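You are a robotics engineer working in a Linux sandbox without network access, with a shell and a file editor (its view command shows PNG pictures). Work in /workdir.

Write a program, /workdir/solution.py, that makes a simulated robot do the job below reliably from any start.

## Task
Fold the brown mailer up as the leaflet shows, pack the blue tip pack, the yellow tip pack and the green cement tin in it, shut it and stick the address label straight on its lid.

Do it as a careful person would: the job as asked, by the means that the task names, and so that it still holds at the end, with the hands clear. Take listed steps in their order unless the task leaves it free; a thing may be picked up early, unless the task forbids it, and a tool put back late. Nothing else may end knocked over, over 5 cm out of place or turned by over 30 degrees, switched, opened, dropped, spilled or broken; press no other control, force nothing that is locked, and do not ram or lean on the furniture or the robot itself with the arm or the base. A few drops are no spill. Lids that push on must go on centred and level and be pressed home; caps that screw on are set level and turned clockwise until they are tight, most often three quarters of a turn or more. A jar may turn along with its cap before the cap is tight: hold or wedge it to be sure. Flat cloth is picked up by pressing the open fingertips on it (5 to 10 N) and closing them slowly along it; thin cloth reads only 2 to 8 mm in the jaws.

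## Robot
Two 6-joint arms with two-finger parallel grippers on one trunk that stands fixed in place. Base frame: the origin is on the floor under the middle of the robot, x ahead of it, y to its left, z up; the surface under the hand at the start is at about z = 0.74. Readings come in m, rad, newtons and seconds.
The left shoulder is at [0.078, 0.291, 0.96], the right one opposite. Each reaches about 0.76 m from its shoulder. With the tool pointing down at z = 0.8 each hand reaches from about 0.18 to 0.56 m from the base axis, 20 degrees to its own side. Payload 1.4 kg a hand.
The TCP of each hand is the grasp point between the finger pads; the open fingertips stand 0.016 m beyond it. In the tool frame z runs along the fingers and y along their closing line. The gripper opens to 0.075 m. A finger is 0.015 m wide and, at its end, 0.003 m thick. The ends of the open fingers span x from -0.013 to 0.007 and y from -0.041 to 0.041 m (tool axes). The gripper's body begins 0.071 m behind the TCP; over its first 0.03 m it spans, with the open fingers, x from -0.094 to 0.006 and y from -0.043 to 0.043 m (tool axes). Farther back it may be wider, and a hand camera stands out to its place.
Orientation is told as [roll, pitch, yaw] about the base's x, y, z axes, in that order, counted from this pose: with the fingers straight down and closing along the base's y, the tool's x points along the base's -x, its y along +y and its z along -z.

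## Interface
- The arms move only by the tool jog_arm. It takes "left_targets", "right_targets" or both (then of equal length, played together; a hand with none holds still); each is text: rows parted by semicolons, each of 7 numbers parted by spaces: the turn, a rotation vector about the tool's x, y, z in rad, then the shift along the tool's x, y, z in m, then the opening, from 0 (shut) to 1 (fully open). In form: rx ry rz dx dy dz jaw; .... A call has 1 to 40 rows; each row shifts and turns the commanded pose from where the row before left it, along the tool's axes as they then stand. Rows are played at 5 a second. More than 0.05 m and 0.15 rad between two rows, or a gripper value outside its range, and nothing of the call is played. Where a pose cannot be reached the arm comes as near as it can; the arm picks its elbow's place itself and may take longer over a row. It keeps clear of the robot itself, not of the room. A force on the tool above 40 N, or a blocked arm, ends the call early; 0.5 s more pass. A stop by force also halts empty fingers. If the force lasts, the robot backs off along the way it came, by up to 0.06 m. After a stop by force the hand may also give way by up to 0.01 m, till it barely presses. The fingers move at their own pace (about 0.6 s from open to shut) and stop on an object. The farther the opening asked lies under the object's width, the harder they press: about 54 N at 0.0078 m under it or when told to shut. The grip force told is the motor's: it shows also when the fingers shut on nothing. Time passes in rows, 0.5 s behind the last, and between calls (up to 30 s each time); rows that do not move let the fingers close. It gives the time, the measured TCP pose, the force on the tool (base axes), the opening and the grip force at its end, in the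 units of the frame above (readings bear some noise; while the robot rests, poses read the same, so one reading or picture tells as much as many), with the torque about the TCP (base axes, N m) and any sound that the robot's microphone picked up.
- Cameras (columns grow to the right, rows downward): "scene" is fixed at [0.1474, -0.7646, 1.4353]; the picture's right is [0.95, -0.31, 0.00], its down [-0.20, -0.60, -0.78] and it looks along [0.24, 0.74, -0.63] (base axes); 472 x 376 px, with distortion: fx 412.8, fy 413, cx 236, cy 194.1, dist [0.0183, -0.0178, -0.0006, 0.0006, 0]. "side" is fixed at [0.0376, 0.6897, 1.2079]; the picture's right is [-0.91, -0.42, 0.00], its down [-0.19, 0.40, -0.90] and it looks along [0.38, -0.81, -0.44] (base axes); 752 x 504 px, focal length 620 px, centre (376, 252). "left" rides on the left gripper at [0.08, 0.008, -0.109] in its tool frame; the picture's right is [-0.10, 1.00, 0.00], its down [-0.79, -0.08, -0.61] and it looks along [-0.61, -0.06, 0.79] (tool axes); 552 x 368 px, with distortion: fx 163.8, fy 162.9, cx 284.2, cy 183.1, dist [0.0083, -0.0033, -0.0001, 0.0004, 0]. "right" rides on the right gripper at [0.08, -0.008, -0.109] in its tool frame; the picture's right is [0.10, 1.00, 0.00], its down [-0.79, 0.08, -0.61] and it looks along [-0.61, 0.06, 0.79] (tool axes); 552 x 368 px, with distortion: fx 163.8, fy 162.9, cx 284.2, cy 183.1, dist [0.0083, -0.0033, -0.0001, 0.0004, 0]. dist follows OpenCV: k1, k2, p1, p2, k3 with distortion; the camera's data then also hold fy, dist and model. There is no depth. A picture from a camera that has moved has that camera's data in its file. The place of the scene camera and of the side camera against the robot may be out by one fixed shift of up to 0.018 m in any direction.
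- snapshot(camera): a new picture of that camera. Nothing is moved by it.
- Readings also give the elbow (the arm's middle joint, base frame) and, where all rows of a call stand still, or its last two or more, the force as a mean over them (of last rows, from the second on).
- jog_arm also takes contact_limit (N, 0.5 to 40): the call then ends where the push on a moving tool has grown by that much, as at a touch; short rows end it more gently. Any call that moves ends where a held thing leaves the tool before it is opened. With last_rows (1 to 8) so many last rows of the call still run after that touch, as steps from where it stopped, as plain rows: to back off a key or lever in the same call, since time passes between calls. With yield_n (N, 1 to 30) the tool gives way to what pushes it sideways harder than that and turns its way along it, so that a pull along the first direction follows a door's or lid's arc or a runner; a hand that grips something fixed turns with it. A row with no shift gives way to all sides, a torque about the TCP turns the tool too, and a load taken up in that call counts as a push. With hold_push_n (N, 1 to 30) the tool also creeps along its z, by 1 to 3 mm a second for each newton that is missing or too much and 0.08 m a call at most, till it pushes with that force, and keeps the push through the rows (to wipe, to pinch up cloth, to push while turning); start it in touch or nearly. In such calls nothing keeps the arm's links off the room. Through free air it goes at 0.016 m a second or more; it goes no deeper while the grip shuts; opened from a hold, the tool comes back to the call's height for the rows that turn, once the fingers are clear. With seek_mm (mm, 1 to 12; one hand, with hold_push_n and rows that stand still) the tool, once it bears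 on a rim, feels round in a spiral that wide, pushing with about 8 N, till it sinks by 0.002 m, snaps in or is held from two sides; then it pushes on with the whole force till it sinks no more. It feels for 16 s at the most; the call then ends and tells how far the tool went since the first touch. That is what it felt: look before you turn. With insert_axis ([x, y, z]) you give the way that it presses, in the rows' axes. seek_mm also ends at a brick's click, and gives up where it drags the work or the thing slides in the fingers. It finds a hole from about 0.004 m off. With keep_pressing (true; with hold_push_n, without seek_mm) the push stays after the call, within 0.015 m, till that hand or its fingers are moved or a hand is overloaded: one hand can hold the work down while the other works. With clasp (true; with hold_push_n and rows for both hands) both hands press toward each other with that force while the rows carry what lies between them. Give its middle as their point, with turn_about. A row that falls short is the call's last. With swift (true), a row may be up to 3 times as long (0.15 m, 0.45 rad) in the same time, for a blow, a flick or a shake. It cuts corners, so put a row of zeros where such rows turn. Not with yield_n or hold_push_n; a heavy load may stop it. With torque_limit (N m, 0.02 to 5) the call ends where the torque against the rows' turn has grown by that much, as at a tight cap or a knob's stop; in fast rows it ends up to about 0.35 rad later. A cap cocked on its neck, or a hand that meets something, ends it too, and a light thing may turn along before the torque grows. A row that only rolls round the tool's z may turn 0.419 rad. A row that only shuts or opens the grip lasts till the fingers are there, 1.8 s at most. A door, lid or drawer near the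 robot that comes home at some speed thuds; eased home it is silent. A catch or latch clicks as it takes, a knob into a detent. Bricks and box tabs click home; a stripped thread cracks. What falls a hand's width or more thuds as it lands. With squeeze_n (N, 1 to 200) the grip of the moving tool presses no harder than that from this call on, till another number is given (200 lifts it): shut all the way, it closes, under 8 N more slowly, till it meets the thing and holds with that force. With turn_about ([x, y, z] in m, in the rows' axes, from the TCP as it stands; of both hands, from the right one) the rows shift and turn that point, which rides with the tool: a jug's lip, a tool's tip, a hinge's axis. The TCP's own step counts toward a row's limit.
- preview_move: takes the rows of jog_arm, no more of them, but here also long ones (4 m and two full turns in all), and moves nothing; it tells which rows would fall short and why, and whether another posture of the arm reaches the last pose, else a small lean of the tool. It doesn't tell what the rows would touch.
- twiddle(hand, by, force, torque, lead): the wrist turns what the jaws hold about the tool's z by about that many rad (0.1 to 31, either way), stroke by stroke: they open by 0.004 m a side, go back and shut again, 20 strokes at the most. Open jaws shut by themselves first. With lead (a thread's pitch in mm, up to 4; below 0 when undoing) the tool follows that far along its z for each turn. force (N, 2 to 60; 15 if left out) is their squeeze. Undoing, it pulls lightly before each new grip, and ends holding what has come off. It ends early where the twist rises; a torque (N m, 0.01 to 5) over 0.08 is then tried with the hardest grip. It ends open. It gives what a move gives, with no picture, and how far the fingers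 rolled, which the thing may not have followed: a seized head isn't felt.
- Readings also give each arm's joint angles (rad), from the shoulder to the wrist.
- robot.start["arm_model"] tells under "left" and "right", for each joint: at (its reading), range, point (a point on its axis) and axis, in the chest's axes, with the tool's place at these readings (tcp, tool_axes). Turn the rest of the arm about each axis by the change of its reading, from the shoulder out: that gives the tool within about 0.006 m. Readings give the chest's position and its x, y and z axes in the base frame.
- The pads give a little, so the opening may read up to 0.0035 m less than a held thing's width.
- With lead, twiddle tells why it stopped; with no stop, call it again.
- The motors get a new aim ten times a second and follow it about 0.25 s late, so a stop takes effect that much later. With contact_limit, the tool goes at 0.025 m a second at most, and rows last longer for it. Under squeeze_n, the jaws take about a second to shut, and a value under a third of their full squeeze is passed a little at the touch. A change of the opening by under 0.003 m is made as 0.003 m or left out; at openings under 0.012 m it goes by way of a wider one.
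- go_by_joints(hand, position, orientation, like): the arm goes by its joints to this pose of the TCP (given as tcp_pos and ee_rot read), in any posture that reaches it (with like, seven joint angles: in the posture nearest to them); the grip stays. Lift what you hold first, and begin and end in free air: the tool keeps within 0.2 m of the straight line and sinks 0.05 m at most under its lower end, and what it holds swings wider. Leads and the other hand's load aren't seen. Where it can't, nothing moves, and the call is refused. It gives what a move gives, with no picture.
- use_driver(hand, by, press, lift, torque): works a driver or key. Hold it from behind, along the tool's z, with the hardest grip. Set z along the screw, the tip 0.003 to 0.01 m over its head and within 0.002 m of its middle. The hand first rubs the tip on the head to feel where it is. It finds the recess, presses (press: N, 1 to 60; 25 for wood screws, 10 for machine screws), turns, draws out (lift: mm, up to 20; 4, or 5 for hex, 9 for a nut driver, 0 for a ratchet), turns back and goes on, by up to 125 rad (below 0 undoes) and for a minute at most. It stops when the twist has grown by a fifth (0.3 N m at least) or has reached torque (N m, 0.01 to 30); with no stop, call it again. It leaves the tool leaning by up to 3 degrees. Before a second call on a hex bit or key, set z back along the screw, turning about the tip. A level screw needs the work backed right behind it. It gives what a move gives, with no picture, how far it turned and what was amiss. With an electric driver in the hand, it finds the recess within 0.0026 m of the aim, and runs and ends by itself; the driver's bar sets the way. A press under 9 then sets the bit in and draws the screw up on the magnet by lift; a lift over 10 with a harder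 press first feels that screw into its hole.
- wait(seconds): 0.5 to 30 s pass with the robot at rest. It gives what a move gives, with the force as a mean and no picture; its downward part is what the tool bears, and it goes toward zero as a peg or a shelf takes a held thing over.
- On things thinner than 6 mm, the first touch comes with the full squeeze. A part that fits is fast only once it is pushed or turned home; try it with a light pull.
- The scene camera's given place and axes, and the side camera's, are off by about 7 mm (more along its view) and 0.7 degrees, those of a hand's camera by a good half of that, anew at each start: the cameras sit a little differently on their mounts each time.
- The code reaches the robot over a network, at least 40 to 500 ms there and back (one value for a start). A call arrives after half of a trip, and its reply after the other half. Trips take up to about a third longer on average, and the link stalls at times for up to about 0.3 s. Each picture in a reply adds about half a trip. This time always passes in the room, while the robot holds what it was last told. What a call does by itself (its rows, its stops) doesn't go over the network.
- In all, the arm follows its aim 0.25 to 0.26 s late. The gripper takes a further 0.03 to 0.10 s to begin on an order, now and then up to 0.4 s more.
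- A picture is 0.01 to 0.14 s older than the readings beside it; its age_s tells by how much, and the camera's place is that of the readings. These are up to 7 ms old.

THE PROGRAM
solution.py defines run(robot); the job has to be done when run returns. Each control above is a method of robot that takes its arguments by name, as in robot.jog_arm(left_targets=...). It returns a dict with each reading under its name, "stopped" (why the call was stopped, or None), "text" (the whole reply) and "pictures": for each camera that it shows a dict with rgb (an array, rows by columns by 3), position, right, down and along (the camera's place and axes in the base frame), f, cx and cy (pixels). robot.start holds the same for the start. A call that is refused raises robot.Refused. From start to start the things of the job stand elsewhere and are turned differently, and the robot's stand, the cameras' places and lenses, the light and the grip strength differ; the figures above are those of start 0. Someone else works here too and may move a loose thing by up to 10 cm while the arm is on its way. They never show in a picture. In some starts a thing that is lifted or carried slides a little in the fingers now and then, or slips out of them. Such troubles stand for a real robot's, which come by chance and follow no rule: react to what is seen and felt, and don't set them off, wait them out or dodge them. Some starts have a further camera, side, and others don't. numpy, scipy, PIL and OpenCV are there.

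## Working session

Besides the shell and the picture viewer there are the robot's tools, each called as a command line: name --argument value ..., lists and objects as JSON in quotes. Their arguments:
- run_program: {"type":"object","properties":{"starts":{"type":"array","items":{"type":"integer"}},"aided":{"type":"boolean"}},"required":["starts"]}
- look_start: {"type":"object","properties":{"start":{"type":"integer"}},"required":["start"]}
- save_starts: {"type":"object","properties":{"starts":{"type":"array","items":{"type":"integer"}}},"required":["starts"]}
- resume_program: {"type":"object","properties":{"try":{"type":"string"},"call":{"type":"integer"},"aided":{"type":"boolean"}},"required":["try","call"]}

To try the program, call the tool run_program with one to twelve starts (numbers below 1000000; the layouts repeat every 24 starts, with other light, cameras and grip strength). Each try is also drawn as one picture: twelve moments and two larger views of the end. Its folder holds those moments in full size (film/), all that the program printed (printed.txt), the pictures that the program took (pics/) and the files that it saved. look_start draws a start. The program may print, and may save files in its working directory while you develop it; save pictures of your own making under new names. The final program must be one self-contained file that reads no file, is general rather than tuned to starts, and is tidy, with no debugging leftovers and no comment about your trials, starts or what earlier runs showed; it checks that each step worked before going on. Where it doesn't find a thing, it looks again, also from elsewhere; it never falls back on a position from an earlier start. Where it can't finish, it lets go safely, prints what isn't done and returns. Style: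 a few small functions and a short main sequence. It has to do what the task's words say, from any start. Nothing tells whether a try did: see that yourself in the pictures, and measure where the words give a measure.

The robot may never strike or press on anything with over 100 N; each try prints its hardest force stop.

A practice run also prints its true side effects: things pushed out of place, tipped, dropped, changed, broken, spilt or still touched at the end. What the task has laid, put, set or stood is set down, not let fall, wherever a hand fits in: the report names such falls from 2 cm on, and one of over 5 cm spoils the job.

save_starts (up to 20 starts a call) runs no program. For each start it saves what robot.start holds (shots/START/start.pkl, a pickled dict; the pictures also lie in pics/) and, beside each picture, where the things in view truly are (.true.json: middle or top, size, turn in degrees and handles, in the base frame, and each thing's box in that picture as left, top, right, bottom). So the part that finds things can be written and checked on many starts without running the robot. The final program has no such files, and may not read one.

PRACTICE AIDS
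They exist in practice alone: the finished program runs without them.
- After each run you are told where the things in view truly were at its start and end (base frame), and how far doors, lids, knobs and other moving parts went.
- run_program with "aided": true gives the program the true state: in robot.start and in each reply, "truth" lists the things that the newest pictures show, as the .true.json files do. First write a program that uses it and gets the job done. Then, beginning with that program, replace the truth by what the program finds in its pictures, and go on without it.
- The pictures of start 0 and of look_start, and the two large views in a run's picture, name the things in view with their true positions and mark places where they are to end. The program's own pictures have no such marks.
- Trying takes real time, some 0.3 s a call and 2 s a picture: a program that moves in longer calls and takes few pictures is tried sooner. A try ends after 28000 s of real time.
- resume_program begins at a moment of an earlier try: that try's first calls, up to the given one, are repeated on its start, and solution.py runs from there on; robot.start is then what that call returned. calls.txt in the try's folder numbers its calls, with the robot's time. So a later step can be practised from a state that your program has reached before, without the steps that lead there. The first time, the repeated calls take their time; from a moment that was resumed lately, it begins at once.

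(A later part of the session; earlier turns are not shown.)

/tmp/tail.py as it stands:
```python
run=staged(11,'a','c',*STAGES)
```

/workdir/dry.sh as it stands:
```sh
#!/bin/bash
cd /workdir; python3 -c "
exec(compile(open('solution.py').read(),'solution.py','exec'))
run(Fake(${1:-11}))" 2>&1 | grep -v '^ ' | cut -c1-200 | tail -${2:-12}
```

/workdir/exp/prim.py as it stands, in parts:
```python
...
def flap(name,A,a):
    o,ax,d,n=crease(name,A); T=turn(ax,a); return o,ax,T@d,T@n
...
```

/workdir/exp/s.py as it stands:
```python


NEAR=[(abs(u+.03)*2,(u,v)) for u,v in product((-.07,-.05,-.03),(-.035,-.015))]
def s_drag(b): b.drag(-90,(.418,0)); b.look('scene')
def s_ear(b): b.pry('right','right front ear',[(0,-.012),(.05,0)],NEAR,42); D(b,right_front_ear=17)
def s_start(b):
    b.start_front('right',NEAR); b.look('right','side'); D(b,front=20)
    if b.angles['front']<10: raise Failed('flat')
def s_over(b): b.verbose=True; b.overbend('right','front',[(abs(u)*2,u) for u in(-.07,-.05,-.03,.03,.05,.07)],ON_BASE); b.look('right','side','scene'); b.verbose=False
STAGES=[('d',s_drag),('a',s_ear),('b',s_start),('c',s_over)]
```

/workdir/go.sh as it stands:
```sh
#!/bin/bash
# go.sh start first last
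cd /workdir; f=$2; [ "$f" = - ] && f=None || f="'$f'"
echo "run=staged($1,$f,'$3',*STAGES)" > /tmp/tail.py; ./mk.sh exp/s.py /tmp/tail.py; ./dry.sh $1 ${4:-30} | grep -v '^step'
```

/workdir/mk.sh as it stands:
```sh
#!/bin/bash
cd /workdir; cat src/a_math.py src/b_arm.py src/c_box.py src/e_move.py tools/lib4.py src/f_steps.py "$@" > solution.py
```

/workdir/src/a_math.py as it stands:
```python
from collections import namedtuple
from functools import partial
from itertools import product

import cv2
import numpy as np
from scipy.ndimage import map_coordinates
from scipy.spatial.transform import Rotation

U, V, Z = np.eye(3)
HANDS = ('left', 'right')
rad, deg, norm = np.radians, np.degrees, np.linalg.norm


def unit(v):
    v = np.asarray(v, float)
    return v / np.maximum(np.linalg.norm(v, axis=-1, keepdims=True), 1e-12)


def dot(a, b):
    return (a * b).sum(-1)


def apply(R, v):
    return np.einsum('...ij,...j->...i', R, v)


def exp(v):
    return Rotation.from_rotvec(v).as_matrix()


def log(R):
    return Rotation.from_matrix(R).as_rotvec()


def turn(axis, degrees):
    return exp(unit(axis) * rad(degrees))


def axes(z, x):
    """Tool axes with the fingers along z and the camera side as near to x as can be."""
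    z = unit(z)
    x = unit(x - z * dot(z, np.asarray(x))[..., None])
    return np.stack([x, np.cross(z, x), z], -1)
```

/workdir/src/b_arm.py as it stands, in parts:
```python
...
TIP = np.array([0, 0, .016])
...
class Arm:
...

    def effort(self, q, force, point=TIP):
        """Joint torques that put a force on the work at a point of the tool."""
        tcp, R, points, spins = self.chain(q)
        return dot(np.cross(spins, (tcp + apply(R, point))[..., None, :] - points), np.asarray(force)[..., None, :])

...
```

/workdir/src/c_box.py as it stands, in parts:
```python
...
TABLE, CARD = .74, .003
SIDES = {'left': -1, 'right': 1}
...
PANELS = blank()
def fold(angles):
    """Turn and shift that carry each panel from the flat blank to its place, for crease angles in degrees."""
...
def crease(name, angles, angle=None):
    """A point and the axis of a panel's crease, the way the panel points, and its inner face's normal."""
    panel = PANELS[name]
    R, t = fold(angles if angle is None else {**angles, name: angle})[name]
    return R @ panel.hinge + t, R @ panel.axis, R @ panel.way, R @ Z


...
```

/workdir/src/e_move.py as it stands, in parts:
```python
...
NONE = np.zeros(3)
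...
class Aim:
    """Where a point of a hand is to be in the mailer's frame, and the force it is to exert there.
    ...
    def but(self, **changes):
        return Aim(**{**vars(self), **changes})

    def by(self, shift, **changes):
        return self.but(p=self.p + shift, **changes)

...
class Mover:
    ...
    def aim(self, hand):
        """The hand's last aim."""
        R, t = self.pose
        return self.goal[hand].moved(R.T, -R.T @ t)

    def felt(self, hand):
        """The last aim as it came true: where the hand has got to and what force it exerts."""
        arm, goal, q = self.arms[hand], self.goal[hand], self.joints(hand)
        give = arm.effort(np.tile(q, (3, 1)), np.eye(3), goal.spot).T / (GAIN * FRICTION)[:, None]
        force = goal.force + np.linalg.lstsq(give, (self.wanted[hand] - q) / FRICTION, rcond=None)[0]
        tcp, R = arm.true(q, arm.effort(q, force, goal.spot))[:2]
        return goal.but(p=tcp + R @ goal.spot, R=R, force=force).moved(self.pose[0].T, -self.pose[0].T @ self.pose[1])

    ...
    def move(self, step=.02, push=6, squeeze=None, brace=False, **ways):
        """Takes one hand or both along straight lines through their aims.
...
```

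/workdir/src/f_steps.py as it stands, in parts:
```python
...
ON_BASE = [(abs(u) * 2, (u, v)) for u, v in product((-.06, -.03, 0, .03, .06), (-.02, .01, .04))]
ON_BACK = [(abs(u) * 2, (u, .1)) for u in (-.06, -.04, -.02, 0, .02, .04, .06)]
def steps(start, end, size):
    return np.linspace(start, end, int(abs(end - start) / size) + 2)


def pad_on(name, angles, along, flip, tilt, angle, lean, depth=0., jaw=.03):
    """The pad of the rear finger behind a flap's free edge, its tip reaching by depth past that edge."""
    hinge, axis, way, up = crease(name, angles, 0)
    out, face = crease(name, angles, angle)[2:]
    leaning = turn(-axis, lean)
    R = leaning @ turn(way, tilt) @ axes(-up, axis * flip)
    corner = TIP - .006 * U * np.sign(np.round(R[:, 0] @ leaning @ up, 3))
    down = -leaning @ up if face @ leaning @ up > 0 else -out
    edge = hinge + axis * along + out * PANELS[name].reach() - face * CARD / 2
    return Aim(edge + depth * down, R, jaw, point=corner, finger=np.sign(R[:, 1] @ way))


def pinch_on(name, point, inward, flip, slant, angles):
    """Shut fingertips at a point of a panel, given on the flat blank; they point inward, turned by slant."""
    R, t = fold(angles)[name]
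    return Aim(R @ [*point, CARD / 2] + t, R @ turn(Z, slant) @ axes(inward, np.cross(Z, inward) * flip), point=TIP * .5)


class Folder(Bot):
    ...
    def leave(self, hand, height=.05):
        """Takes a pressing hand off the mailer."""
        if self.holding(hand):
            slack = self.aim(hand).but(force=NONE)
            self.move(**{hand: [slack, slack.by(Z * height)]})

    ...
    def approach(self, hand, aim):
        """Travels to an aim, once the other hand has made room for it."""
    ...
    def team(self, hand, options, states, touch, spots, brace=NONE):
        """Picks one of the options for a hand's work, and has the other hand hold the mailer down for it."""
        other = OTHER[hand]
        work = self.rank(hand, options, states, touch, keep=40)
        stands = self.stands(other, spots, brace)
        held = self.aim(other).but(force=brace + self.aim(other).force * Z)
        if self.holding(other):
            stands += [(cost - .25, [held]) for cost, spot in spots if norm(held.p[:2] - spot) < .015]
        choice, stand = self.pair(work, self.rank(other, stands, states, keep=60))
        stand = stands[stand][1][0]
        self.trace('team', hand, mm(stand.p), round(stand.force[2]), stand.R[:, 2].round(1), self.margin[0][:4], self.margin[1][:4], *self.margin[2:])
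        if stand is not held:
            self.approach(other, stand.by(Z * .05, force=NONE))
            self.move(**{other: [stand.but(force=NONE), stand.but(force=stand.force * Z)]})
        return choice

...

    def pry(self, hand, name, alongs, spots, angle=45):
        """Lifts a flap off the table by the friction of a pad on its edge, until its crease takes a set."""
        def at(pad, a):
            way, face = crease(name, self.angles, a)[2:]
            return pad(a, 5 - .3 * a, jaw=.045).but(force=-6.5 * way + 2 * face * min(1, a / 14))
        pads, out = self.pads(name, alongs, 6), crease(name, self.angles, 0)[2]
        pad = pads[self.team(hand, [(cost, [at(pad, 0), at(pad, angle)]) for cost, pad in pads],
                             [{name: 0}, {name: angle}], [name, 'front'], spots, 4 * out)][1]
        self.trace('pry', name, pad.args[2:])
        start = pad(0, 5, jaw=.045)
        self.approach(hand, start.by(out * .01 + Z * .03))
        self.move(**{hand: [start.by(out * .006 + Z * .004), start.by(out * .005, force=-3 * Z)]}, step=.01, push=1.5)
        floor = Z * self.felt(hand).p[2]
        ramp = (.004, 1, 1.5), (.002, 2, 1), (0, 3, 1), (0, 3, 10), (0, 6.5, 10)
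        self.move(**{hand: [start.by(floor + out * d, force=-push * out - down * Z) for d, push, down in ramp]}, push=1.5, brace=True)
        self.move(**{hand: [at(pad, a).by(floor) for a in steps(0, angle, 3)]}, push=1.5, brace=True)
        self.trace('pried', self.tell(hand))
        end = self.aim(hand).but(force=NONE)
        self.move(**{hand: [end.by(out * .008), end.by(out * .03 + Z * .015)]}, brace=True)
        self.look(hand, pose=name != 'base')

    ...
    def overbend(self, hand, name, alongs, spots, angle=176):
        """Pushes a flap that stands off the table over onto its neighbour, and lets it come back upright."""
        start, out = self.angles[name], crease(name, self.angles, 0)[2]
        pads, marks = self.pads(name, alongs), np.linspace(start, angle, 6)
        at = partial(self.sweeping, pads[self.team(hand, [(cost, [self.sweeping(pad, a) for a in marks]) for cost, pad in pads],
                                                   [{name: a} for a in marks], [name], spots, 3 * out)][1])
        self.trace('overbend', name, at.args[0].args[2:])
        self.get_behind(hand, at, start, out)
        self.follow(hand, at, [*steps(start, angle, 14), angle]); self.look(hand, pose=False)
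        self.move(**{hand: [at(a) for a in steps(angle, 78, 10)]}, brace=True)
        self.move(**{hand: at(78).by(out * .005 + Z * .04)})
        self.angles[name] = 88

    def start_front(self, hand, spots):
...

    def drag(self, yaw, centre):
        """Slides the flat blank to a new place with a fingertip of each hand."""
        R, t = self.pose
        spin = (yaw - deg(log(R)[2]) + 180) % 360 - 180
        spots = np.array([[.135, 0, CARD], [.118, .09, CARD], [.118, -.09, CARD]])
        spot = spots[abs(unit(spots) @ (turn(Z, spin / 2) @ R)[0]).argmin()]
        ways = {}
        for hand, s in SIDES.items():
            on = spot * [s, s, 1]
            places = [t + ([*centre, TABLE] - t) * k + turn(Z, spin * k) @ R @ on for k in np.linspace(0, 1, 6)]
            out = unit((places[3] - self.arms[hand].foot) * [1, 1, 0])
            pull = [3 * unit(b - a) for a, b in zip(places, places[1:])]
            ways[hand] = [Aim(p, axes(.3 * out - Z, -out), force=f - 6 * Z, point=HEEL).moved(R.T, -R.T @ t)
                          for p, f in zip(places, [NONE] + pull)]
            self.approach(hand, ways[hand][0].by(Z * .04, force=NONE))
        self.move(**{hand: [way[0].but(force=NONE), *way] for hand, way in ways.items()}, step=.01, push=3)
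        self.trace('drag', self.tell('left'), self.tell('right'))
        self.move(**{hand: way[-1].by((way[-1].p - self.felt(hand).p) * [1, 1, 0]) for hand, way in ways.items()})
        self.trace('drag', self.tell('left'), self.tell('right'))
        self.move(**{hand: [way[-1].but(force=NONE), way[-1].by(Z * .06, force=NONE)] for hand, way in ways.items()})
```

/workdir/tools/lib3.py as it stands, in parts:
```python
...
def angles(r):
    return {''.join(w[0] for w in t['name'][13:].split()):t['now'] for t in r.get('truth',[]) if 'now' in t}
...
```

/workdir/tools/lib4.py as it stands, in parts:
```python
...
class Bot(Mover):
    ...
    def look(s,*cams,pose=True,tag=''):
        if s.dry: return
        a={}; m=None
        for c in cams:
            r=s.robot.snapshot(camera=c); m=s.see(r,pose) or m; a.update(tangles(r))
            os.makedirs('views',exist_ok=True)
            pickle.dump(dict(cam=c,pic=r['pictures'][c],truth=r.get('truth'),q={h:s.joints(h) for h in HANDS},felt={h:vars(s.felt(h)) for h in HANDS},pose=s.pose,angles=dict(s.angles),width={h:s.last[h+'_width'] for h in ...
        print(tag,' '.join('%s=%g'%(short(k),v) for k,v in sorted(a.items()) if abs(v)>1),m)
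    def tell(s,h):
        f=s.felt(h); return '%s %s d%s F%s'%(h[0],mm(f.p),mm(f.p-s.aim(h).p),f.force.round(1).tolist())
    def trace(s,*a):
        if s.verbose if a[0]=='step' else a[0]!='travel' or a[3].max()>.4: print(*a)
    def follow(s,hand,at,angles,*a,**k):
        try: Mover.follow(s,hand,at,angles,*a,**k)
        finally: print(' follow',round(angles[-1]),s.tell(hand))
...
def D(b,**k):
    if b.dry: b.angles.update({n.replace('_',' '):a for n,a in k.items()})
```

resume_program --try "runs/057_start11" --call 8 --aided true

```text
start 11: the program ran to its end; ended at 36 s after 7 calls; force stops 0; side effects: parcel is still touched; picture: runs/058_start11/film.png
truly, at the start (base frame, m): brown mailer middle [0.421, -0.001, 0.741], turned -98.0 degrees; blue tip pack middle [0.369, 0.274, 0.749], turned -116.0 degrees; brown mailer inside top [0.425, -0.001, 0.743], turned -98.0 degrees; yellow tip pack middle [0.551, 0.285, 0.749], turned 166.0 degrees; green cement tin middle [0.632, 0.184, 0.748], turned 66.0 degrees; address label middle [0.54, -0.367, 0.815], turned -99.0 degrees; brown mailer right front ear middle [0.313, -0.107, 0.741], turned to -0.0 degrees (shut 90.0, open 0.0); brown mailer right outer wall middle [0.402, -0.135, 0.741], turned to -0.0 degrees (shut 90.0, open 0.0); brown mailer right wall top middle [0.396, -0.174, 0.741], turned to 0.0 degrees (shut 90.0, open 0.0); brown mailer right inner wall middle [0.391, -0.213, 0.741], turned to 0.0 degrees (shut 90.0, open 0.0); brown mailer front wall middle [0.329, 0.012, 0.741], turned to -0.0 degrees (shut 90.0, open 0.0); brown mailer right back ear middle [0.495, -0.133, 0.741], turned to 0.0 degrees (shut 90.0, open 0.0); brown mailer back wall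 middle [0.513, -0.014, 0.741], turned to -0.0 degrees (shut 90.0, open 0.0); brown mailer left front ear middle [0.347, 0.131, 0.741], turned to -0.0 degrees (shut 90.0, open 0.0); brown mailer right lid wing middle [0.587, -0.139, 0.741], turned to 0.0 degrees (shut 90.0, open 0.0); brown mailer left outer wall middle [0.439, 0.133, 0.741], turned to -0.0 degrees (shut 90.0, open 0.0)
truly, at the end (base frame, m): brown mailer middle [0.42, 0.002, 0.741], turned -92.0 degrees; blue tip pack middle [0.363, 0.277, 0.749], turned -121.0 degrees; brown mailer inside top [0.424, 0.002, 0.743], turned -92.0 degrees; yellow tip pack middle [0.551, 0.285, 0.749], turned 166.0 degrees; green cement tin middle [0.632, 0.184, 0.748], turned 66.0 degrees; address label middle [0.54, -0.367, 0.815], turned -99.0 degrees; brown mailer left outer wall middle [0.424, 0.137, 0.742], turned to 0.0 degrees (shut 90.0, open 0.0); brown mailer right outer wall middle [0.416, -0.133, 0.742], turned to 0.0 degrees (shut 90.0, open 0.0); brown mailer left front ear middle [0.332, 0.125, 0.742], turned to 0.0 degrees (shut 90.0, open 0.0); brown mailer right front ear middle [0.325, -0.116, 0.742], turned to 0.0 degrees (shut 90.0, open 0.0); brown mailer front wall middle [0.327, 0.005, 0.742], turned to 0.0 degrees (shut 90.0, open 0.0); brown mailer left wall top middle [0.426, 0.176, 0.742], turned to 0.1 degrees (shut 90.0, open 0.0); brown mailer right wall top middle [0.415, -0.173, 0.742], turned to 0.1 degrees (shut 90.0, open 0.0); brown mailer left back ear middle [0.515, 0.119, 0.742], turned to 0.0 degrees (shut 90.0, open 0.0); brown mailer back wall middle [0.513, -0.001, 0.741], turned to -0.0 degrees (shut 90.0, open 0.0); brown mailer right back ear middle [0.508, -0.121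, 0.742], turned to 0.0 degrees (shut 90.0, open 0.0)
truly, parts that move: brown mailer right front ear turns from 90 (shut) to 0 (open) degrees: -0 at the start, -0 to -0 on the way, 0 at the end; brown mailer right outer wall turns from 90 (shut) to 0 (open) degrees: -0 at the start, -0 to -0 on the way, 0 at the end; brown mailer right wall top turns from 90 (shut) to 0 (open) degrees: 0 at the start, 0 to 0.1 on the way, 0.1 at the end; brown mailer right inner wall turns from 90 (shut) to 0 (open) degrees: 0 at the start, 0 to 0 on the way, -0 at the end; brown mailer front wall turns from 90 (shut) to 0 (open) degrees: -0 at the start, -0 to -0 on the way, 0 at the end; brown mailer right back ear turns from 90 (shut) to 0 (open) degrees: 0 at the start, 0 to 0 on the way, 0 at the end; brown mailer back wall turns from 90 (shut) to 0 (open) degrees: -0 at the start, -0 to -0 on the way, -0 at the end; brown mailer left front ear turns from 90 (shut) to 0 (open) degrees: -0 at the start, -0 to -0 on the way, 0 at the end
team right [-70, -15, 3] -25 [ 0.1 -0.2 -1. ] [0.713 0.022 0.028 0.043] [0.64  0.02  0.162 0.022] 0.032 0.046
wedged r [54, -27, 35] d[-51, 96, 46] F[30.3, -16.8, -12.6]
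 follow 85 r [75, -18, 54] d[-29, 105, 45] F[40.5, -46.1, 15.6]
FAILED the card is jammed
```

```bash
cd /workdir && head -16 runs/057_start11/calls.txt | tr '\n' ';'
```

```text
1 3.2 s jog_arm;2 5.9 s jog_arm;3 8.7 s jog_arm;4 9.6 s jog_arm;5 11.2 s jog_arm;6 11.3 s snapshot;7 14.7 s jog_arm;8 17.0 s jog_arm;9 19.0 s jog_arm;10 20.7 s jog_arm;11 23.9 s jog_arm;12 29.0 s jog_arm;13 30.4 s jog_arm;14 30.5 s snapshot;15 33.1 s jog_arm;16 35.1 s jog_arm;
```

resume_program --try "runs/057_start11" --call 14 --aided true

```text
start 11: the program ran to its end; ended at 88 s after 33 calls; force stops 0; side effects: parcel is still touched; parcel front is still touched; picture: runs/059_start11/film.png
truly, at the start (base frame, m): brown mailer middle [0.421, -0.001, 0.741], turned -98.0 degrees; blue tip pack middle [0.369, 0.274, 0.749], turned -116.0 degrees; brown mailer inside top [0.425, -0.001, 0.743], turned -98.0 degrees; yellow tip pack middle [0.551, 0.285, 0.749], turned 166.0 degrees; green cement tin middle [0.632, 0.184, 0.748], turned 66.0 degrees; address label middle [0.54, -0.367, 0.815], turned -99.0 degrees; brown mailer right front ear middle [0.313, -0.107, 0.741], turned to -0.0 degrees (shut 90.0, open 0.0); brown mailer right outer wall middle [0.402, -0.135, 0.741], turned to -0.0 degrees (shut 90.0, open 0.0); brown mailer right wall top middle [0.396, -0.174, 0.741], turned to 0.0 degrees (shut 90.0, open 0.0); brown mailer right inner wall middle [0.391, -0.213, 0.741], turned to 0.0 degrees (shut 90.0, open 0.0); brown mailer front wall middle [0.329, 0.012, 0.741], turned to -0.0 degrees (shut 90.0, open 0.0); brown mailer right back ear middle [0.495, -0.133, 0.741], turned to 0.0 degrees (shut 90.0, open 0.0); brown mailer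 back wall middle [0.513, -0.014, 0.741], turned to -0.0 degrees (shut 90.0, open 0.0); brown mailer left front ear middle [0.347, 0.131, 0.741], turned to -0.0 degrees (shut 90.0, open 0.0); brown mailer right lid wing middle [0.587, -0.139, 0.741], turned to 0.0 degrees (shut 90.0, open 0.0); brown mailer left outer wall middle [0.439, 0.133, 0.741], turned to -0.0 degrees (shut 90.0, open 0.0)
truly, at the end (base frame, m): brown mailer middle [0.421, 0.002, 0.741], turned -91.0 degrees; blue tip pack middle [0.362, 0.277, 0.749], turned -122.0 degrees; brown mailer inside top [0.425, 0.002, 0.743], turned -91.0 degrees; yellow tip pack middle [0.551, 0.285, 0.749], turned 166.0 degrees; green cement tin middle [0.632, 0.184, 0.748], turned 66.0 degrees; address label middle [0.54, -0.367, 0.815], turned -99.0 degrees; brown mailer right front ear middle [0.386, -0.115, 0.77], turned to -26.2 degrees (shut 90.0, open 0.0); brown mailer right outer wall middle [0.419, -0.133, 0.741], turned to -0.0 degrees (shut 90.0, open 0.0); brown mailer back wall middle [0.514, 0.0, 0.741], turned to 0.0 degrees (shut 90.0, open 0.0); brown mailer front wall middle [0.395, 0.002, 0.761], turned to 146.5 degrees (shut 90.0, open 0.0); brown mailer left back ear middle [0.515, 0.12, 0.742], turned to 0.0 degrees (shut 90.0, open 0.0); brown mailer left outer wall middle [0.424, 0.137, 0.742], turned to 0.0 degrees (shut 90.0, open 0.0); brown mailer left front ear middle [0.39, 0.12, 0.77], turned to -25.3 degrees (shut 90.0, open 0.0); brown mailer right back ear middle [0.511, -0.12, 0.742], turned to 0.0 degrees (shut 90.0, open 0.0); brown mailer right wall top middle [0.418, -0.173, 0.742], turned to 0.1 degrees (shut 90.0, open 0.0); brown mailer left wall top middle [0.425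, 0.177, 0.742], turned to 0.1 degrees (shut 90.0, open 0.0)
truly, parts that move: brown mailer right front ear turns from 90 (shut) to 0 (open) degrees: -0 at the start, -29.9 to 44.8 on the way, -26.2 at the end; brown mailer right outer wall turns from 90 (shut) to 0 (open) degrees: -0 at the start, -0 to -0 on the way, -0 at the end; brown mailer right wall top turns from 90 (shut) to 0 (open) degrees: 0 at the start, 0 to 0.1 on the way, 0.1 at the end; brown mailer right inner wall turns from 90 (shut) to 0 (open) degrees: 0 at the start, 0 to 0 on the way, -0 at the end; brown mailer front wall turns from 90 (shut) to 0 (open) degrees: -0 at the start, -0 to 146.5 on the way, 146.5 at the end; brown mailer right back ear turns from 90 (shut) to 0 (open) degrees: 0 at the start, 0 to 0 on the way, 0 at the end; brown mailer back wall turns from 90 (shut) to 0 (open) degrees: -0 at the start, -0 to -0 on the way, 0 at the end; brown mailer left front ear turns from 90 (shut) to 0 (open) degrees: -0 at the start, -25.3 to -0 on the way, -25.3 at the end
team right [-70, -15, 3] -25 [ 0.1 -0.2 -1. ] [0.713 0.022 0.028 0.043] [0.64  0.02  0.162 0.022] 0.032 0.046
wedged r [113, -124, 2] d[8, -1, 0] F[-4.1, 3.3, 0.2]
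 follow 85 r [113, -62, 69] d[9, 1, 2] F[-2.3, 3.3, -0.5]
pinch 0.0023 r [115, -69, 65] d[0, -8, 5] F[0.3, 1.7, -3.7]
 f=81.9 rfe=-29.9 ([0.421, 0.002, 0.741], -91.0, 0)
 f=43.4 ([0.421, 0.002, 0.741], -91.0, 0)
CK b 32
team right [-60, 40, 3] -25 [ 0.1 -0.2 -1. ] [0.461 0.031 0.066 0.01 ] [0.41  0.019 0.218 0.018] 0.04 0.068
overbend front (-0.07, -1, -36)
step 57 r [72, -98, 44] d[2, -6, -4] F[0.6, 0.5, 0.9]
step 70 r [72, -83, 53] d[2, -5, -3] F[0.2, 1.2, 0.4]
step 83 r [72, -71, 57] d[2, -6, -3] F[-0.3, 2.1, -0.3]
step 96 r [72, -60, 57] d[2, -9, -3] F[-0.5, 3.3, -1.2]
step 110 r [72, -40, 55] d[2, -2, -2] F[-0.5, 3.3, -1.6]
step 123 r [72, -26, 49] d[2, 0, -2] F[-0.2, 2.9, -1.6]
step 136 r [72, -16, 42] d[2, -1, -1] F[-0.4, 2.5, -2.5]
step 149 r [72, -13, 39] d[2, -6, 6] F[-2.4, 3.6, -7.5]
step 163 r [71, -9, 33] d[1, -8, 13] F[-4.6, 4.8, -15.4]
 follow 176 r [71, -9, 33] d[1, -8, 13] F[-4.6, 4.8, -15.4]
FAILED the card is jammed
```

```bash
cd /workdir
python3 - <<'E'
s=open('src/f_steps.py').read()
s=s.replace("""        self.follow(hand, at, [*steps(start, angle, 14), angle]); self.look(hand, pose=False)
        self.move(**{hand: [at(a) for a in steps(angle, 78, 10)]}, brace=True)
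        self.move(**{hand: at(78).by(out * .005 + Z * .04)})
        self.angles[name] = 88
""","""        self.follow(hand, at, steps(start, angle, 14), 14); self.look(hand, pose=False)
        self.move(**{hand: [at(a) for a in steps(angle, angle * .44, 10)]}, brace=True)
        self.move(**{hand: at(angle * .44).by(out * .005 + Z * .04)})
        self.angles[name] = angle * .5

    def turn_ear(self, hand):
        \"\"\"Pinches an ear of the standing front wall and turns it in, far past square, so that it stays in.\"\"\"
        s, ear = SIDES[hand], hand + ' front ear'
        state = lambda a: {'front': self.angles['front'] + 5, ear: a}

        def at(flip, slant, a):
            return pinch_on(ear, (s * .128, -.111), V, flip, slant, state(a))
        marks, ways = np.linspace(10, 157, 5), list(product((1, -1), range(-30, 31, 10)))
        options = [(abs(slant) / 200, [at(flip, slant, a) for a in marks]) for flip, slant in ways]
        at = partial(at, *ways[self.team(hand, options, [state(a) for a in marks], [ear, 'front'], ON_BASE + ON_BACK)])
        self.trace('ear', at.args)
        up = -at(10).R[:, 2]
        self.approach(hand, at(10).by(up * .04, jaw=.035))
        self.move(**{hand: [at(10).but(jaw=.035), at(10)]}, step=.01)
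        self.trace('pinch', self.last[hand + '_width'], self.tell(hand))
        self.move(**{hand: [at(a) for a in steps(10, 157, 10)]}); self.trace('turned', self.tell(hand)); self.look(hand, pose=False)
        self.move(**{hand: [at(a) for a in steps(157, 85, 10)] + [at(85).but(jaw=.025), at(85).by(-at(85).R[:, 2] * .04, jaw=.025)]})
        self.angles[ear] = 82
""")
s=s.replace("point=TIP * .5)","point=TIP)")
open('src/f_steps.py','w').write(s)
s=open('exp/s.py').read()
s=s.replace("ON_BASE); b.look('right','side','scene'); b.verbose=False","ON_BASE,148); b.look('right','side','scene'); b.verbose=False")
s=s.replace("STAGES=[","""def s_fe(b):
    for h in 'right','left': b.turn_ear(h); b.look(h,'side')
STAGES=[""").replace("('c',s_over)]","('c',s_over),('e',s_fe)]")
open('exp/s.py','w').write(s)
E
./go.sh 11 b e
```

```text
team right [-60, 40, 3] -25 [-0.   0.2 -1. ] [0.514 0.058 0.066 0.022] [0.902 0.026 0.164 0.017] 0.043 0.029
overbend front (-0.05, -1, -36)
CK c 48
team right [0, 100, 3] -22 [ 0.7 -0.  -0.7] [0.217 0.082 0.087 0.041] [0.805 0.018 0.301 0.096] 0.03 0.023
ear (1, 0)
pinch 0.075 r [128, -61, 56] d[0, 0, 0] F[0.0, 0.0, 0.0]
turned r [65, -54, 58] d[0, 0, 0] F[0.0, 0.0, 0.0]
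team left [30, 40, 3] -25 [-0.4 -0.3 -0.9] [0.126 0.081 0.072 0.041] [0.368 0.024 0.227 0.039] 0.023 0.03
ear (-1, 10)
pinch 0.075 l [-128, -61, 56] d[0, 0, 0] F[0.0, 0.0, 0.0]
turned l [-65, -54, 58] d[0, 0, 0] F[0.0, 0.0, 0.0]
CK e 62
```

```bash
cd /workdir && python3 - <<'E'
s=open('src/f_steps.py').read()
s=s.replace("""        if stand is not held:
            self.approach""","""        if stand is not held:
            self.leave(hand)
            self.approach""")
open('src/f_steps.py','w').write(s)
E
./go.sh 11 b e | grep -c .
```

```text
12
```

resume_program --try "runs/059_start11" --call 32 --aided true

```text
start 11: the program ran to its end; ended at 156 s after 41 calls; force stops 0; side effects: parcel is still touched; picture: runs/060_start11/film.png
truly, at the start (base frame, m): brown mailer middle [0.421, -0.001, 0.741], turned -98.0 degrees; blue tip pack middle [0.369, 0.274, 0.749], turned -116.0 degrees; brown mailer inside top [0.425, -0.001, 0.743], turned -98.0 degrees; yellow tip pack middle [0.551, 0.285, 0.749], turned 166.0 degrees; green cement tin middle [0.632, 0.184, 0.748], turned 66.0 degrees; address label middle [0.54, -0.367, 0.815], turned -99.0 degrees; brown mailer right front ear middle [0.313, -0.107, 0.741], turned to -0.0 degrees (shut 90.0, open 0.0); brown mailer right outer wall middle [0.402, -0.135, 0.741], turned to -0.0 degrees (shut 90.0, open 0.0); brown mailer right wall top middle [0.396, -0.174, 0.741], turned to 0.0 degrees (shut 90.0, open 0.0); brown mailer right inner wall middle [0.391, -0.213, 0.741], turned to 0.0 degrees (shut 90.0, open 0.0); brown mailer front wall middle [0.329, 0.012, 0.741], turned to -0.0 degrees (shut 90.0, open 0.0); brown mailer right back ear middle [0.495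, -0.133, 0.741], turned to 0.0 degrees (shut 90.0, open 0.0); brown mailer back wall middle [0.513, -0.014, 0.741], turned to -0.0 degrees (shut 90.0, open 0.0); brown mailer left front ear middle [0.347, 0.131, 0.741], turned to -0.0 degrees (shut 90.0, open 0.0); brown mailer right lid wing middle [0.587, -0.139, 0.741], turned to 0.0 degrees (shut 90.0, open 0.0); brown mailer left outer wall middle [0.439, 0.133, 0.741], turned to -0.0 degrees (shut 90.0, open 0.0)
truly, at the end (base frame, m): brown mailer middle [0.421, 0.002, 0.741], turned -91.0 degrees; blue tip pack middle [0.362, 0.277, 0.749], turned -122.0 degrees; brown mailer inside top [0.425, 0.002, 0.743], turned -91.0 degrees; yellow tip pack middle [0.551, 0.285, 0.749], turned 166.0 degrees; green cement tin middle [0.632, 0.184, 0.748], turned 66.0 degrees; address label middle [0.54, -0.367, 0.815], turned -99.0 degrees; brown mailer back wall middle [0.514, 0.0, 0.741], turned to -0.0 degrees (shut 90.0, open 0.0); brown mailer left front ear middle [0.381, 0.101, 0.782], turned to 82.0 degrees (shut 90.0, open 0.0); brown mailer right back ear middle [0.511, -0.12, 0.742], turned to 0.0 degrees (shut 90.0, open 0.0); brown mailer right front ear middle [0.377, -0.095, 0.782], turned to 82.6 degrees (shut 90.0, open 0.0); brown mailer front wall middle [0.355, 0.003, 0.776], turned to 73.7 degrees (shut 90.0, open 0.0); brown mailer right outer wall middle [0.419, -0.133, 0.742], turned to 0.0 degrees (shut 90.0, open 0.0); brown mailer left outer wall middle [0.424, 0.137, 0.742], turned to 0.0 degrees (shut 90.0, open 0.0); brown mailer left wall top middle [0.425, 0.177, 0.742], turned to 0.1 degrees (shut 90.0, open 0.0); brown mailer lid middle [0.606, -0.002, 0.742], turned to 0.1 degrees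 (shut 90.0, open 0.0); brown mailer right wall top middle [0.418, -0.173, 0.742], turned to 0.1 degrees (shut 90.0, open 0.0)
truly, parts that move: brown mailer right front ear turns from 90 (shut) to 0 (open) degrees: -0 at the start, -29.9 to 157 on the way, 82.6 at the end; brown mailer right outer wall turns from 90 (shut) to 0 (open) degrees: -0 at the start, -0 to -0 on the way, 0 at the end; brown mailer right wall top turns from 90 (shut) to 0 (open) degrees: 0 at the start, 0 to 0.1 on the way, 0.1 at the end; brown mailer right inner wall turns from 90 (shut) to 0 (open) degrees: 0 at the start, 0 to 0 on the way, -0 at the end; brown mailer front wall turns from 90 (shut) to 0 (open) degrees: -0 at the start, -0 to 138.4 on the way, 73.7 at the end; brown mailer right back ear turns from 90 (shut) to 0 (open) degrees: 0 at the start, 0 to 0 on the way, 0 at the end; brown mailer back wall turns from 90 (shut) to 0 (open) degrees: -0 at the start, -0 to -0 on the way, -0 at the end; brown mailer left front ear turns from 90 (shut) to 0 (open) degrees: -0 at the start, -6.5 to 155.8 on the way, 82 at the end
team right [-60, 40, 3] -25 [-0.   0.2 -1. ] [0.514 0.058 0.066 0.022] [0.902 0.026 0.164 0.017] 0.043 0.029
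overbend front (-0.05, -1, -36)
step 56 r [52, -98, 43] d[2, -6, -5] F[0.8, 0.5, 1.4]
step 70 r [52, -81, 54] d[2, -3, -2] F[0.2, 1.1, 0.9]
step 83 r [52, -70, 57] d[2, -5, -2] F[-0.1, 1.6, 0.2]
step 96 r [52, -62, 58] d[2, -10, -2] F[-0.8, 3.5, -2.2]
step 109 r [52, -39, 55] d[2, -1, -3] F[-0.3, 3.4, -1.7]
step 122 r [52, -27, 50] d[2, -1, -2] F[-0.3, 3.3, -2.1]
step 135 r [53, -16, 42] d[3, 0, -2] F[-0.4, 2.7, -2.6]
step 148 r [52, -13, 39] d[2, -6, 6] F[-2.4, 3.8, -7.5]
 follow 148 r [52, -13, 39] d[2, -6, 6] F[-2.4, 3.8, -7.5]
 f=138.4 lfe=-6.5 rfe=-8.2 ([0.421, 0.002, 0.741], -91.0, 0)
 f=73.3 rfe=-4.7 ([0.421, 0.002, 0.741], -91.0, 0)
CK c 52
team right [0, 100, 3] -22 [ 0.7 -0.  -0.7] [0.214 0.082 0.084 0.041] [0.805 0.018 0.301 0.096] 0.031 0.023
ear (1, 0)
pinch 0.0021 r [129, -61, 55] d[2, 1, -1] F[-0.1, -0.1, -0.0]
turned r [64, -54, 57] d[-1, 0, -1] F[0.0, -0.1, 0.1]
 f=78.4 rfe=157 ([0.421, 0.002, 0.741], -91.0, 0)
 f=73.5 rfe=82.6 ([0.421, 0.002, 0.742], -91.0, 0)
team left [30, 40, 3] -25 [-0.4 -0.3 -0.9] [0.123 0.081 0.07  0.041] [0.368 0.024 0.227 0.039] 0.024 0.03
ear (-1, 10)
pinch 0.0021 l [-126, -61, 55] d[1, 0, -1] F[-0.5, -0.6, 1.3]
turned l [-65, -54, 57] d[0, 1, -1] F[0.1, -0.3, 0.2]
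 f=77.8 lfe=155.8 rfe=82.6 ([0.421, 0.002, 0.741], -91.0, 0)
 f=73.7 lfe=82 rfe=82.6 ([0.421, 0.002, 0.741], -91.0, 0)
CK e 73
```

```bash
cd /workdir
python3 - <<'E'
s=open('src/f_steps.py').read()
s=s.replace("def pry(self, hand, name, alongs, spots, angle=45):","def pry(self, hand, name, alongs, spots, angle=45, push=6.5):")
s=s.replace("force=-6.5 * way + 2 * face * min(1, a / 14))","force=(-way + .3 * face * min(1, a / 14)) * push)")
s=s.replace("(0, 3, 10), (0, 6.5, 10)","(0, 3, 10), (0, push, 10)")
s=s.replace("force=-push * out - down * Z) for d, push, down in ramp]","force=-inward * out - down * Z) for d, inward, down in ramp]")
s=s.replace("for a in steps(0, angle, 3)]}, push=1.5","for a in steps(0, angle, 3)]}, step=.006, push=1.5")
s=s.replace("""[{name: 0}, {name: angle}], [name, 'front'], spots""","""[{name: 0}, {name: angle}], flap(name), spots""")
s=s.replace("[{name: a} for a in marks], [name], spots, 3 * out)","[{name: a} for a in marks], flap(name), spots, 3 * out)")
s=s.replace("def pad_on(",'''def flap(name):
    """A panel and all that hang on it."""
    return [name] + [part for child, panel in PANELS.items() if panel.parent == name for part in flap(child)]


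def pad_on(''')
s=s.replace("    def drag(",'''    def raise_back(self, hand):
        """Pinches a standing back ear and swings the back wall up by it; the ear turns in the light grip."""
        s, ear = SIDES[hand], hand + ' back ear'
        state = lambda a: {'back': a, ear: 90}

        def at(flip, first, last, a):
            slant = first + (last - first - 90) * a / 90
            return pinch_on(ear, (s * .131, .088), -s * U, flip, s * slant, state(a))
        marks, ways = np.linspace(0, 90, 5), list(product((1, -1), range(0, 41, 10), range(25, 56, 5)))
        options = [((last - first) / -300, [at(flip, first, last, a) for a in marks]) for flip, first, last in ways]
        at = partial(at, *ways[self.team(hand, options, [state(a) for a in marks], [ear], ON_BASE, 3 * V)])
        self.trace('back', at.args, at(0).R[:, 2], at(90).R[:, 2])
        self.approach(hand, at(0).by(-at(0).R[:, 2] * .04, jaw=.03))
        self.move(**{hand: [at(0).but(jaw=.03), at(0)]}, step=.01, squeeze=20)
        self.trace('pinch', self.last[hand + '_width'], self.tell(hand))
        self.follow(hand, at, [0, 7, *steps(15, 90, 12), 90], 14)
        self.angles.update(state(90))

    def drag(''')
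open('src/f_steps.py','w').write(s)
s=open('exp/s.py').read()
s=s.replace("STAGES=[","""REAR=[(abs(u)*2+(v<.06)*.05,(u,v)) for u,v in product((-.07,-.05,-.03,0,.03,.05,.07),(.035,.09))]
MID=[(abs(u)*2+abs(v)*3,(u,v)) for u,v in product((-.06,-.03,0,.03,.06),(0,.02))]
def side(b,h):
    s=SIDES[h]; ear=h+' back ear'; n=h+' outer'
    b.pry(h,ear,[(0,s*.008)],REAR,50); D(b,**{ear:22})
    b.overbend(h,ear,[(0,s*.008)],REAR); b.look(h)
    b.pry(h,n,[(0,0),(.1,.025),(.1,-.025)],MID,35,4.5); D(b,**{n:12})
    b.overbend(h,n,[(0,0),(.1,.025),(.1,-.025)],MID,100); b.look(h,'side')
def s_back(b): b.verbose=True; b.raise_back('left'); b.look('right','side','scene')
STAGES=[""").replace("('e',s_fe)]","('e',s_fe),('f',lambda b:side(b,'left')),('g',lambda b:side(b,'right')),('h',s_back)]")
open('exp/s.py','w').write(s)
E
./go.sh 11 e h 100
```

```text
team left [50, 90, 3] -24 [-0.5 -0.  -0.9] [0.601 0.027 0.214 0.034] [0.825 0.024 0.289 0.065] 0.035 0.028
pry left back ear (-0.008, -1, -12)
pried l [-130, 87, 41] d[0, 0, 0] F[5.7, -0.0, -3.7]
team left [50, 35, 3] -25 [-0.4 -0.3 -0.9] [0.597 0.031 0.214 0.047] [0.364 0.024 0.222 0.028] 0.015 0.006
overbend left back ear (-0.008, -1, -12)
team left [0, 0, 3] -25 [ 0.2  0.4 -0.9] [0.591 0.026 0.15  0.057] [1.002 0.024 0.104 0.023] 0.048 0.034
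pry left outer (0, -1, 0)
pried l [-223, 0, 87] d[0, 0, 0] F[4.5, 0.0, -1.5]
team left [30, 0, 3] -25 [-0.5 -0.1 -0.9] [0.439 0.042 0.147 0.045] [0.958 0.025 0.198 0.022] 0.035 0.045
overbend left outer (0, -1, 0)
CK f 123
team right [-30, 90, 3] -22 [ 0.7  0.  -0.7] [0.542 0.027 0.21  0.035] [0.889 0.02  0.291 0.01 ] 0.042 0.046
pry right back ear (0.008, 1, 12)
pried r [130, 87, 41] d[0, 0, 0] F[-5.7, 0.0, -3.7]
team right [-70, 35, 3] -25 [ 0.4 -0.2 -0.9] [0.548 0.031 0.21  0.047] [0.399 0.025 0.225 0.011] 0.024 0.03
overbend right back ear (0.008, 1, 12)
team right [0, 0, 3] -25 [ 0.1  0.2 -1. ] [0.555 0.026 0.142 0.057] [0.938 0.026 0.149 0.022] 0.061 0.034
pry right outer (0, 1, 0)
pried r [223, 0, 87] d[0, 0, 0] F[-4.5, -0.0, -1.5]
team right [-30, 20, 3] -25 [ 0.4 -0.3 -0.9] [0.403 0.042 0.141 0.045] [0.403 0.025 0.208 0.018] 0.031 0.031
overbend right outer (0, 1, 0)
CK g 174
FAILED the left hand cannot reach
```

```bash
cd /workdir && python3 - <<'E'
s=open('src/f_steps.py').read()
a=s.index("        def at(flip, first, last, a):"); b=s.index("        at = partial(at, *ways[self.team(hand, options, [state(a) for a in marks], [ear], ON_BASE, 3 * V)])")
s=s[:a]+'''        def at(first, last, a):
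            R, t = fold(state(a))[ear]
            return Aim(R @ [s * .132, .098, CARD / 2] + t, turn(U, first + (last - first) * a / 90) @ axes(-Z, -V))
        marks, ways = np.linspace(0, 90, 5), list(product(range(0, 41, 10), range(25, 56, 5)))
        options = [((last - first) / -300, [at(first, last, a) for a in marks]) for first, last in ways]
'''+s[b:]
s=s.replace("[state(a) for a in marks], [ear], ON_BASE, 3 * V)","[state(a) for a in marks], [ear, 'back'], ON_BASE, 3 * V)")
open('src/f_steps.py','w').write(s)
E
./go.sh 11 e h 100 | tail -5
```

```text
CK g 174
team left [30, -20, 3] -20 [-0.3  0.4 -0.9] [0.609 0.063 0.101 0.006] [1.1   0.026 0.105 0.002] 0.019 0.031
back (10, 40) [ 0.     0.174 -0.985] [ 0.     0.643 -0.766]
pinch 0.075 l [-95, 98, 38] d[0, 0, 0] F[0.0, 0.0, 0.0]
CK h 190
```

resume_program --try "runs/060_start11" --call 73 --aided true

```text
start 11: the program ran to its end; ended at 377 s after 116 calls; force stops 1, the hardest at 40 N; side effects: parcel is still touched; picture: runs/061_start11/film.png
truly, at the start (base frame, m): brown mailer middle [0.421, -0.001, 0.741], turned -98.0 degrees; blue tip pack middle [0.369, 0.274, 0.749], turned -116.0 degrees; brown mailer inside top [0.425, -0.001, 0.743], turned -98.0 degrees; yellow tip pack middle [0.551, 0.285, 0.749], turned 166.0 degrees; green cement tin middle [0.632, 0.184, 0.748], turned 66.0 degrees; address label middle [0.54, -0.367, 0.815], turned -99.0 degrees; brown mailer right front ear middle [0.313, -0.107, 0.741], turned to -0.0 degrees (shut 90.0, open 0.0); brown mailer right outer wall middle [0.402, -0.135, 0.741], turned to -0.0 degrees (shut 90.0, open 0.0); brown mailer right wall top middle [0.396, -0.174, 0.741], turned to 0.0 degrees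 (shut 90.0, open 0.0); brown mailer right inner wall middle [0.391, -0.213, 0.741], turned to 0.0 degrees (shut 90.0, open 0.0); brown mailer front wall middle [0.329, 0.012, 0.741], turned to -0.0 degrees (shut 90.0, open 0.0); brown mailer right back ear middle [0.495, -0.133, 0.741], turned to 0.0 degrees (shut 90.0, open 0.0); brown mailer back wall middle [0.513, -0.014, 0.741], turned to -0.0 degrees (shut 90.0, open 0.0); brown mailer left front ear middle [0.347, 0.131, 0.741], turned to -0.0 degrees (shut 90.0, open 0.0); brown mailer right lid wing middle [0.587, -0.139, 0.741], turned to 0.0 degrees (shut 90.0, open 0.0); brown mailer left outer wall middle [0.439, 0.133, 0.741], turned to -0.0 degrees (shut 90.0, open 0.0)
truly, at the end (base frame, m): brown mailer middle [0.422, 0.002, 0.742], turned -91.0 degrees; blue tip pack middle [0.362, 0.277, 0.749], turned -122.0 degrees; brown mailer inside top [0.426, 0.002, 0.743], turned -91.0 degrees; yellow tip pack middle [0.551, 0.285, 0.749], turned 166.0 degrees; green cement tin middle [0.632, 0.184, 0.748], turned 66.0 degrees; address label middle [0.54, -0.367, 0.815], turned -99.0 degrees; brown mailer front wall middle [0.355, 0.003, 0.776], turned to 73.5 degrees (shut 90.0, open 0.0); brown mailer right front ear middle [0.378, -0.095, 0.782], turned to 82.6 degrees (shut 90.0, open 0.0); brown mailer right outer wall middle [0.419, -0.133, 0.742], turned to 0.0 degrees (shut 90.0, open 0.0); brown mailer back wall middle [0.515, 0.0, 0.741], turned to -0.0 degrees (shut 90.0, open 0.0); brown mailer right back ear middle [0.512, -0.094, 0.767], turned to 91.5 degrees (shut 90.0, open 0.0); brown mailer left front ear middle [0.381, 0.101, 0.782], turned to 81.9 degrees (shut 90.0, open 0.0);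 brown mailer right wall top middle [0.418, -0.173, 0.742], turned to 1.2 degrees (shut 90.0, open 0.0); brown mailer left outer wall middle [0.424, 0.137, 0.742], turned to 1.2 degrees (shut 90.0, open 0.0); brown mailer left back ear middle [0.515, 0.094, 0.767], turned to 92.5 degrees (shut 90.0, open 0.0); brown mailer right inner wall middle [0.418, -0.212, 0.742], turned to -1.3 degrees (shut 90.0, open 0.0)
truly, parts that move: brown mailer right front ear turns from 90 (shut) to 0 (open) degrees: -0 at the start, -8.2 to 157 on the way, 82.6 at the end; brown mailer right outer wall turns from 90 (shut) to 0 (open) degrees: -0 at the start, -0 to 0.6 on the way, 0 at the end; brown mailer right wall top turns from 90 (shut) to 0 (open) degrees: 0 at the start, 0 to 1.2 on the way, 1.2 at the end; brown mailer right inner wall turns from 90 (shut) to 0 (open) degrees: 0 at the start, -1.6 to 0 on the way, -1.3 at the end; brown mailer front wall turns from 90 (shut) to 0 (open) degrees: -0 at the start, -0 to 138.4 on the way, 73.5 at the end; brown mailer right back ear turns from 90 (shut) to 0 (open) degrees: 0 at the start, 0 to 172 on the way, 91.5 at the end; brown mailer back wall turns from 90 (shut) to 0 (open) degrees: -0 at the start, -0 to -0 on the way, -0 at the end; brown mailer left front ear turns from 90 (shut) to 0 (open) degrees: -0 at the start, -6.5 to 155.8 on the way, 81.9 at the end
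.6 lbe=172 rfe=82.6 ([0.421, 0.002, 0.741], -91.0, 0)
 f=73.6 lbe=92.6 lfe=81.9 rfe=82.6 ([0.421, 0.002, 0.741], -91.0, 0)
team left [0, 0, 3] -25 [ 0.2  0.4 -0.9] [0.591 0.026 0.15  0.057] [1.002 0.024 0.104 0.023] 0.048 0.034
pry left outer (0, -1, 0)
pried l [-196, 3, 82] d[27, 3, -5] F[-0.1, 0.1, 0.1]
 f=73.6 lbe=92.6 lfe=81.9 rfe=82.6 ([0.421, 0.002, 0.741], -91.0, 0)
team left [30, 0, 3] -25 [-0.5 -0.1 -0.9] [0.439 0.024 0.147 0.045] [0.958 0.025 0.198 0.022] 0.035 0.045
overbend left outer (0, -1, 0)
 follow 100 l [-76, 0, 139] d[0, 0, 0] F[-0.2, 0.0, -0.0]
 f=73.6 lbe=92.5 lfe=81.9 lo=1.3 rfe=82.6 ([0.422, 0.002, 0.741], -91.0, 0)
 f=73.6 lbe=92.5 lfe=81.9 rfe=82.6 ([0.422, 0.002, 0.741], -91.0, 0)
CK f 130
team right [-50, 35, 3] -25 [ 0.4 -0.2 -0.9] [0.538 0.027 0.211 0.035] [0.402 0.025 0.225 0.019] 0.042 0.019
pry right back ear (0.008, 1, 12)
pried r [125, 85, 42] d[-5, -2, 1] F[-4.8, 0.5, -4.3]
 f=73.6 lbe=92.5 lfe=81.9 lo=1.3 rbe=24.6 ([0.422, 0.002, 0.741], -91.0, 0)
team right [-50, 35, 3] -25 [ 0.4 -0.2 -0.9] [0.539 0.033 0.211 0.047] [0.402 0.024 0.225 0.019] 0.014 0.008
overbend right back ear (0.008, 1, 12)
 follow 176 r [58, 87, 7] d[3, 0, 1] F[-0.1, -0.0, -1.2]
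 f=73.6 lbe=92.5 lfe=81.9 lo=1.3 rbe=172 ([0.422, 0.002, 0.741], -91.0, 0)
 f=73.6 lbe=92.5 lfe=81.9 lo=1.3 rbe=91.5 rfe=82.6 ([0.422, 0.002, 0.741], -91.0, 0)
team right [0, 0, 3] -25 [ 0.5 -0.1 -0.9] [0.552 0.026 0.143 0.057] [1.002 0.025 0.198 0.029] 0.093 0.089
pry right outer (0, 1, 0)
pried r [198, 4, 81] d[-25, 4, -7] F[0.0, -0.1, 1.1]
 f=73.6 lbe=92.5 lfe=81.9 lo=1.2 rbe=91.5 rfe=82.6 ri=-1.6 ([0.422, 0.002, 0.741], -91.0, 0)
team right [-30, 0, 3] -25 [ 0.5 -0.  -0.9] [0.4   0.024 0.142 0.046] [0.998 0.025 0.2   0.023] 0.034 0.045
overbend right outer (0, 1, 0)
 follow 100 r [76, -1, 139] d[1, -1, 1] F[0.1, -0.0, -0.4]
 f=73.6 lbe=92.5 lfe=81.9 lo=1.2 rbe=91.5 rfe=82.6 ([0.422, 0.002, 0.741], -91.0, 0)
 f=73.6 lbe=92.5 lfe=81.9 lo=1.2 rbe=91.5 rfe=82.6 ri=-1.3 rt=1.2 ([0.422, 0.002, 0.741], -91.0, 0)
CK g 185
team left [30, -20, 3] -20 [-0.3  0.4 -0.9] [0.6   0.063 0.102 0.006] [1.104 0.026 0.106 0.002] 0.02 0.031
NOTE 189 stopped in row 5 (right hand): the force on the tool passed its limit at 40 N (the readings are from after the stop); the commanded pose is now the measured one
FAILED a move was cut short: stopped in row 5 (right hand): the force on the tool passed its limit at 40 N (the readings are from after the stop); the commanded pose is now the measured one
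```

```bash
cd /workdir
python3 - <<'E'
s=open('src/f_steps.py').read()
s=s.replace("""            self.move(**{other: [stand.but(force=NONE), stand.but(force=stand.force * Z)]})""","""            self.move(**{other: [stand.by(Z * h, force=NONE) for h in (.008, .004, .001, -.001)] + [stand.but(force=stand.force * Z)]})""")
open('src/f_steps.py','w').write(s)
E
cp exp/s.py /tmp/s_keep.py; cat > exp/e31.py <<'E'
@guard
def run(robot):
    b=Folder(robot,11,'g'); name='right outer'; h='right'; out=U
    pad=partial(pad_on,name,{},0,1,0); start=pad(0,5,jaw=.045)
    b.approach(h,start.by(out*.01+Z*.03))
    for push in 4.5,6.5:
        def at(a):
            way,face=crease(name,{},a)[2:]; return pad(a,5-.3*a,jaw=.045).by(floor,force=-push*way+1.5*face*min(1,a/14))
        b.move(right=[b.aim(h).but(force=NONE).by(Z*.01),start.by(out*.01+Z*.02),start.by(out*.006+Z*.004),start.by(out*.005,force=-3*Z)],step=.012,push=1.5)
        floor=Z*b.felt(h).p[2]; print(b.tell(h))
        ramp=(.004,1,1.5),(.002,2,1),(0,3,1),(0,3,10),(0,push,10)
        for part in ramp[:3],ramp[3:]:
            b.move(right=[start.by(floor+out*d,force=-p*out-dn*Z) for d,p,dn in part],push=1.5,brace=True); print(b.tell(h))
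        a0=0
        for a in 2,6,12,18,26,35:
            b.move(right=[at(x) for x in steps(a0,a,1.5)],push=1.5,brace=True); a0=a; b.look(h,tag=b.tell(h),pose=False)
            if norm(b.felt(h).force)<1.5: break
        else: break
E
./mk.sh exp/e31.py; ./dry.sh 11 3
```

```text
r [255, 0, 0] d[0, 0, 0] F[0.0, 0.0, -3.0]
r [250, 0, 0] d[0, 0, 0] F[-3.0, -0.0, -1.0]
r [250, 0, 0] d[0, 0, 0] F[-4.5, -0.0, -10.0]
```

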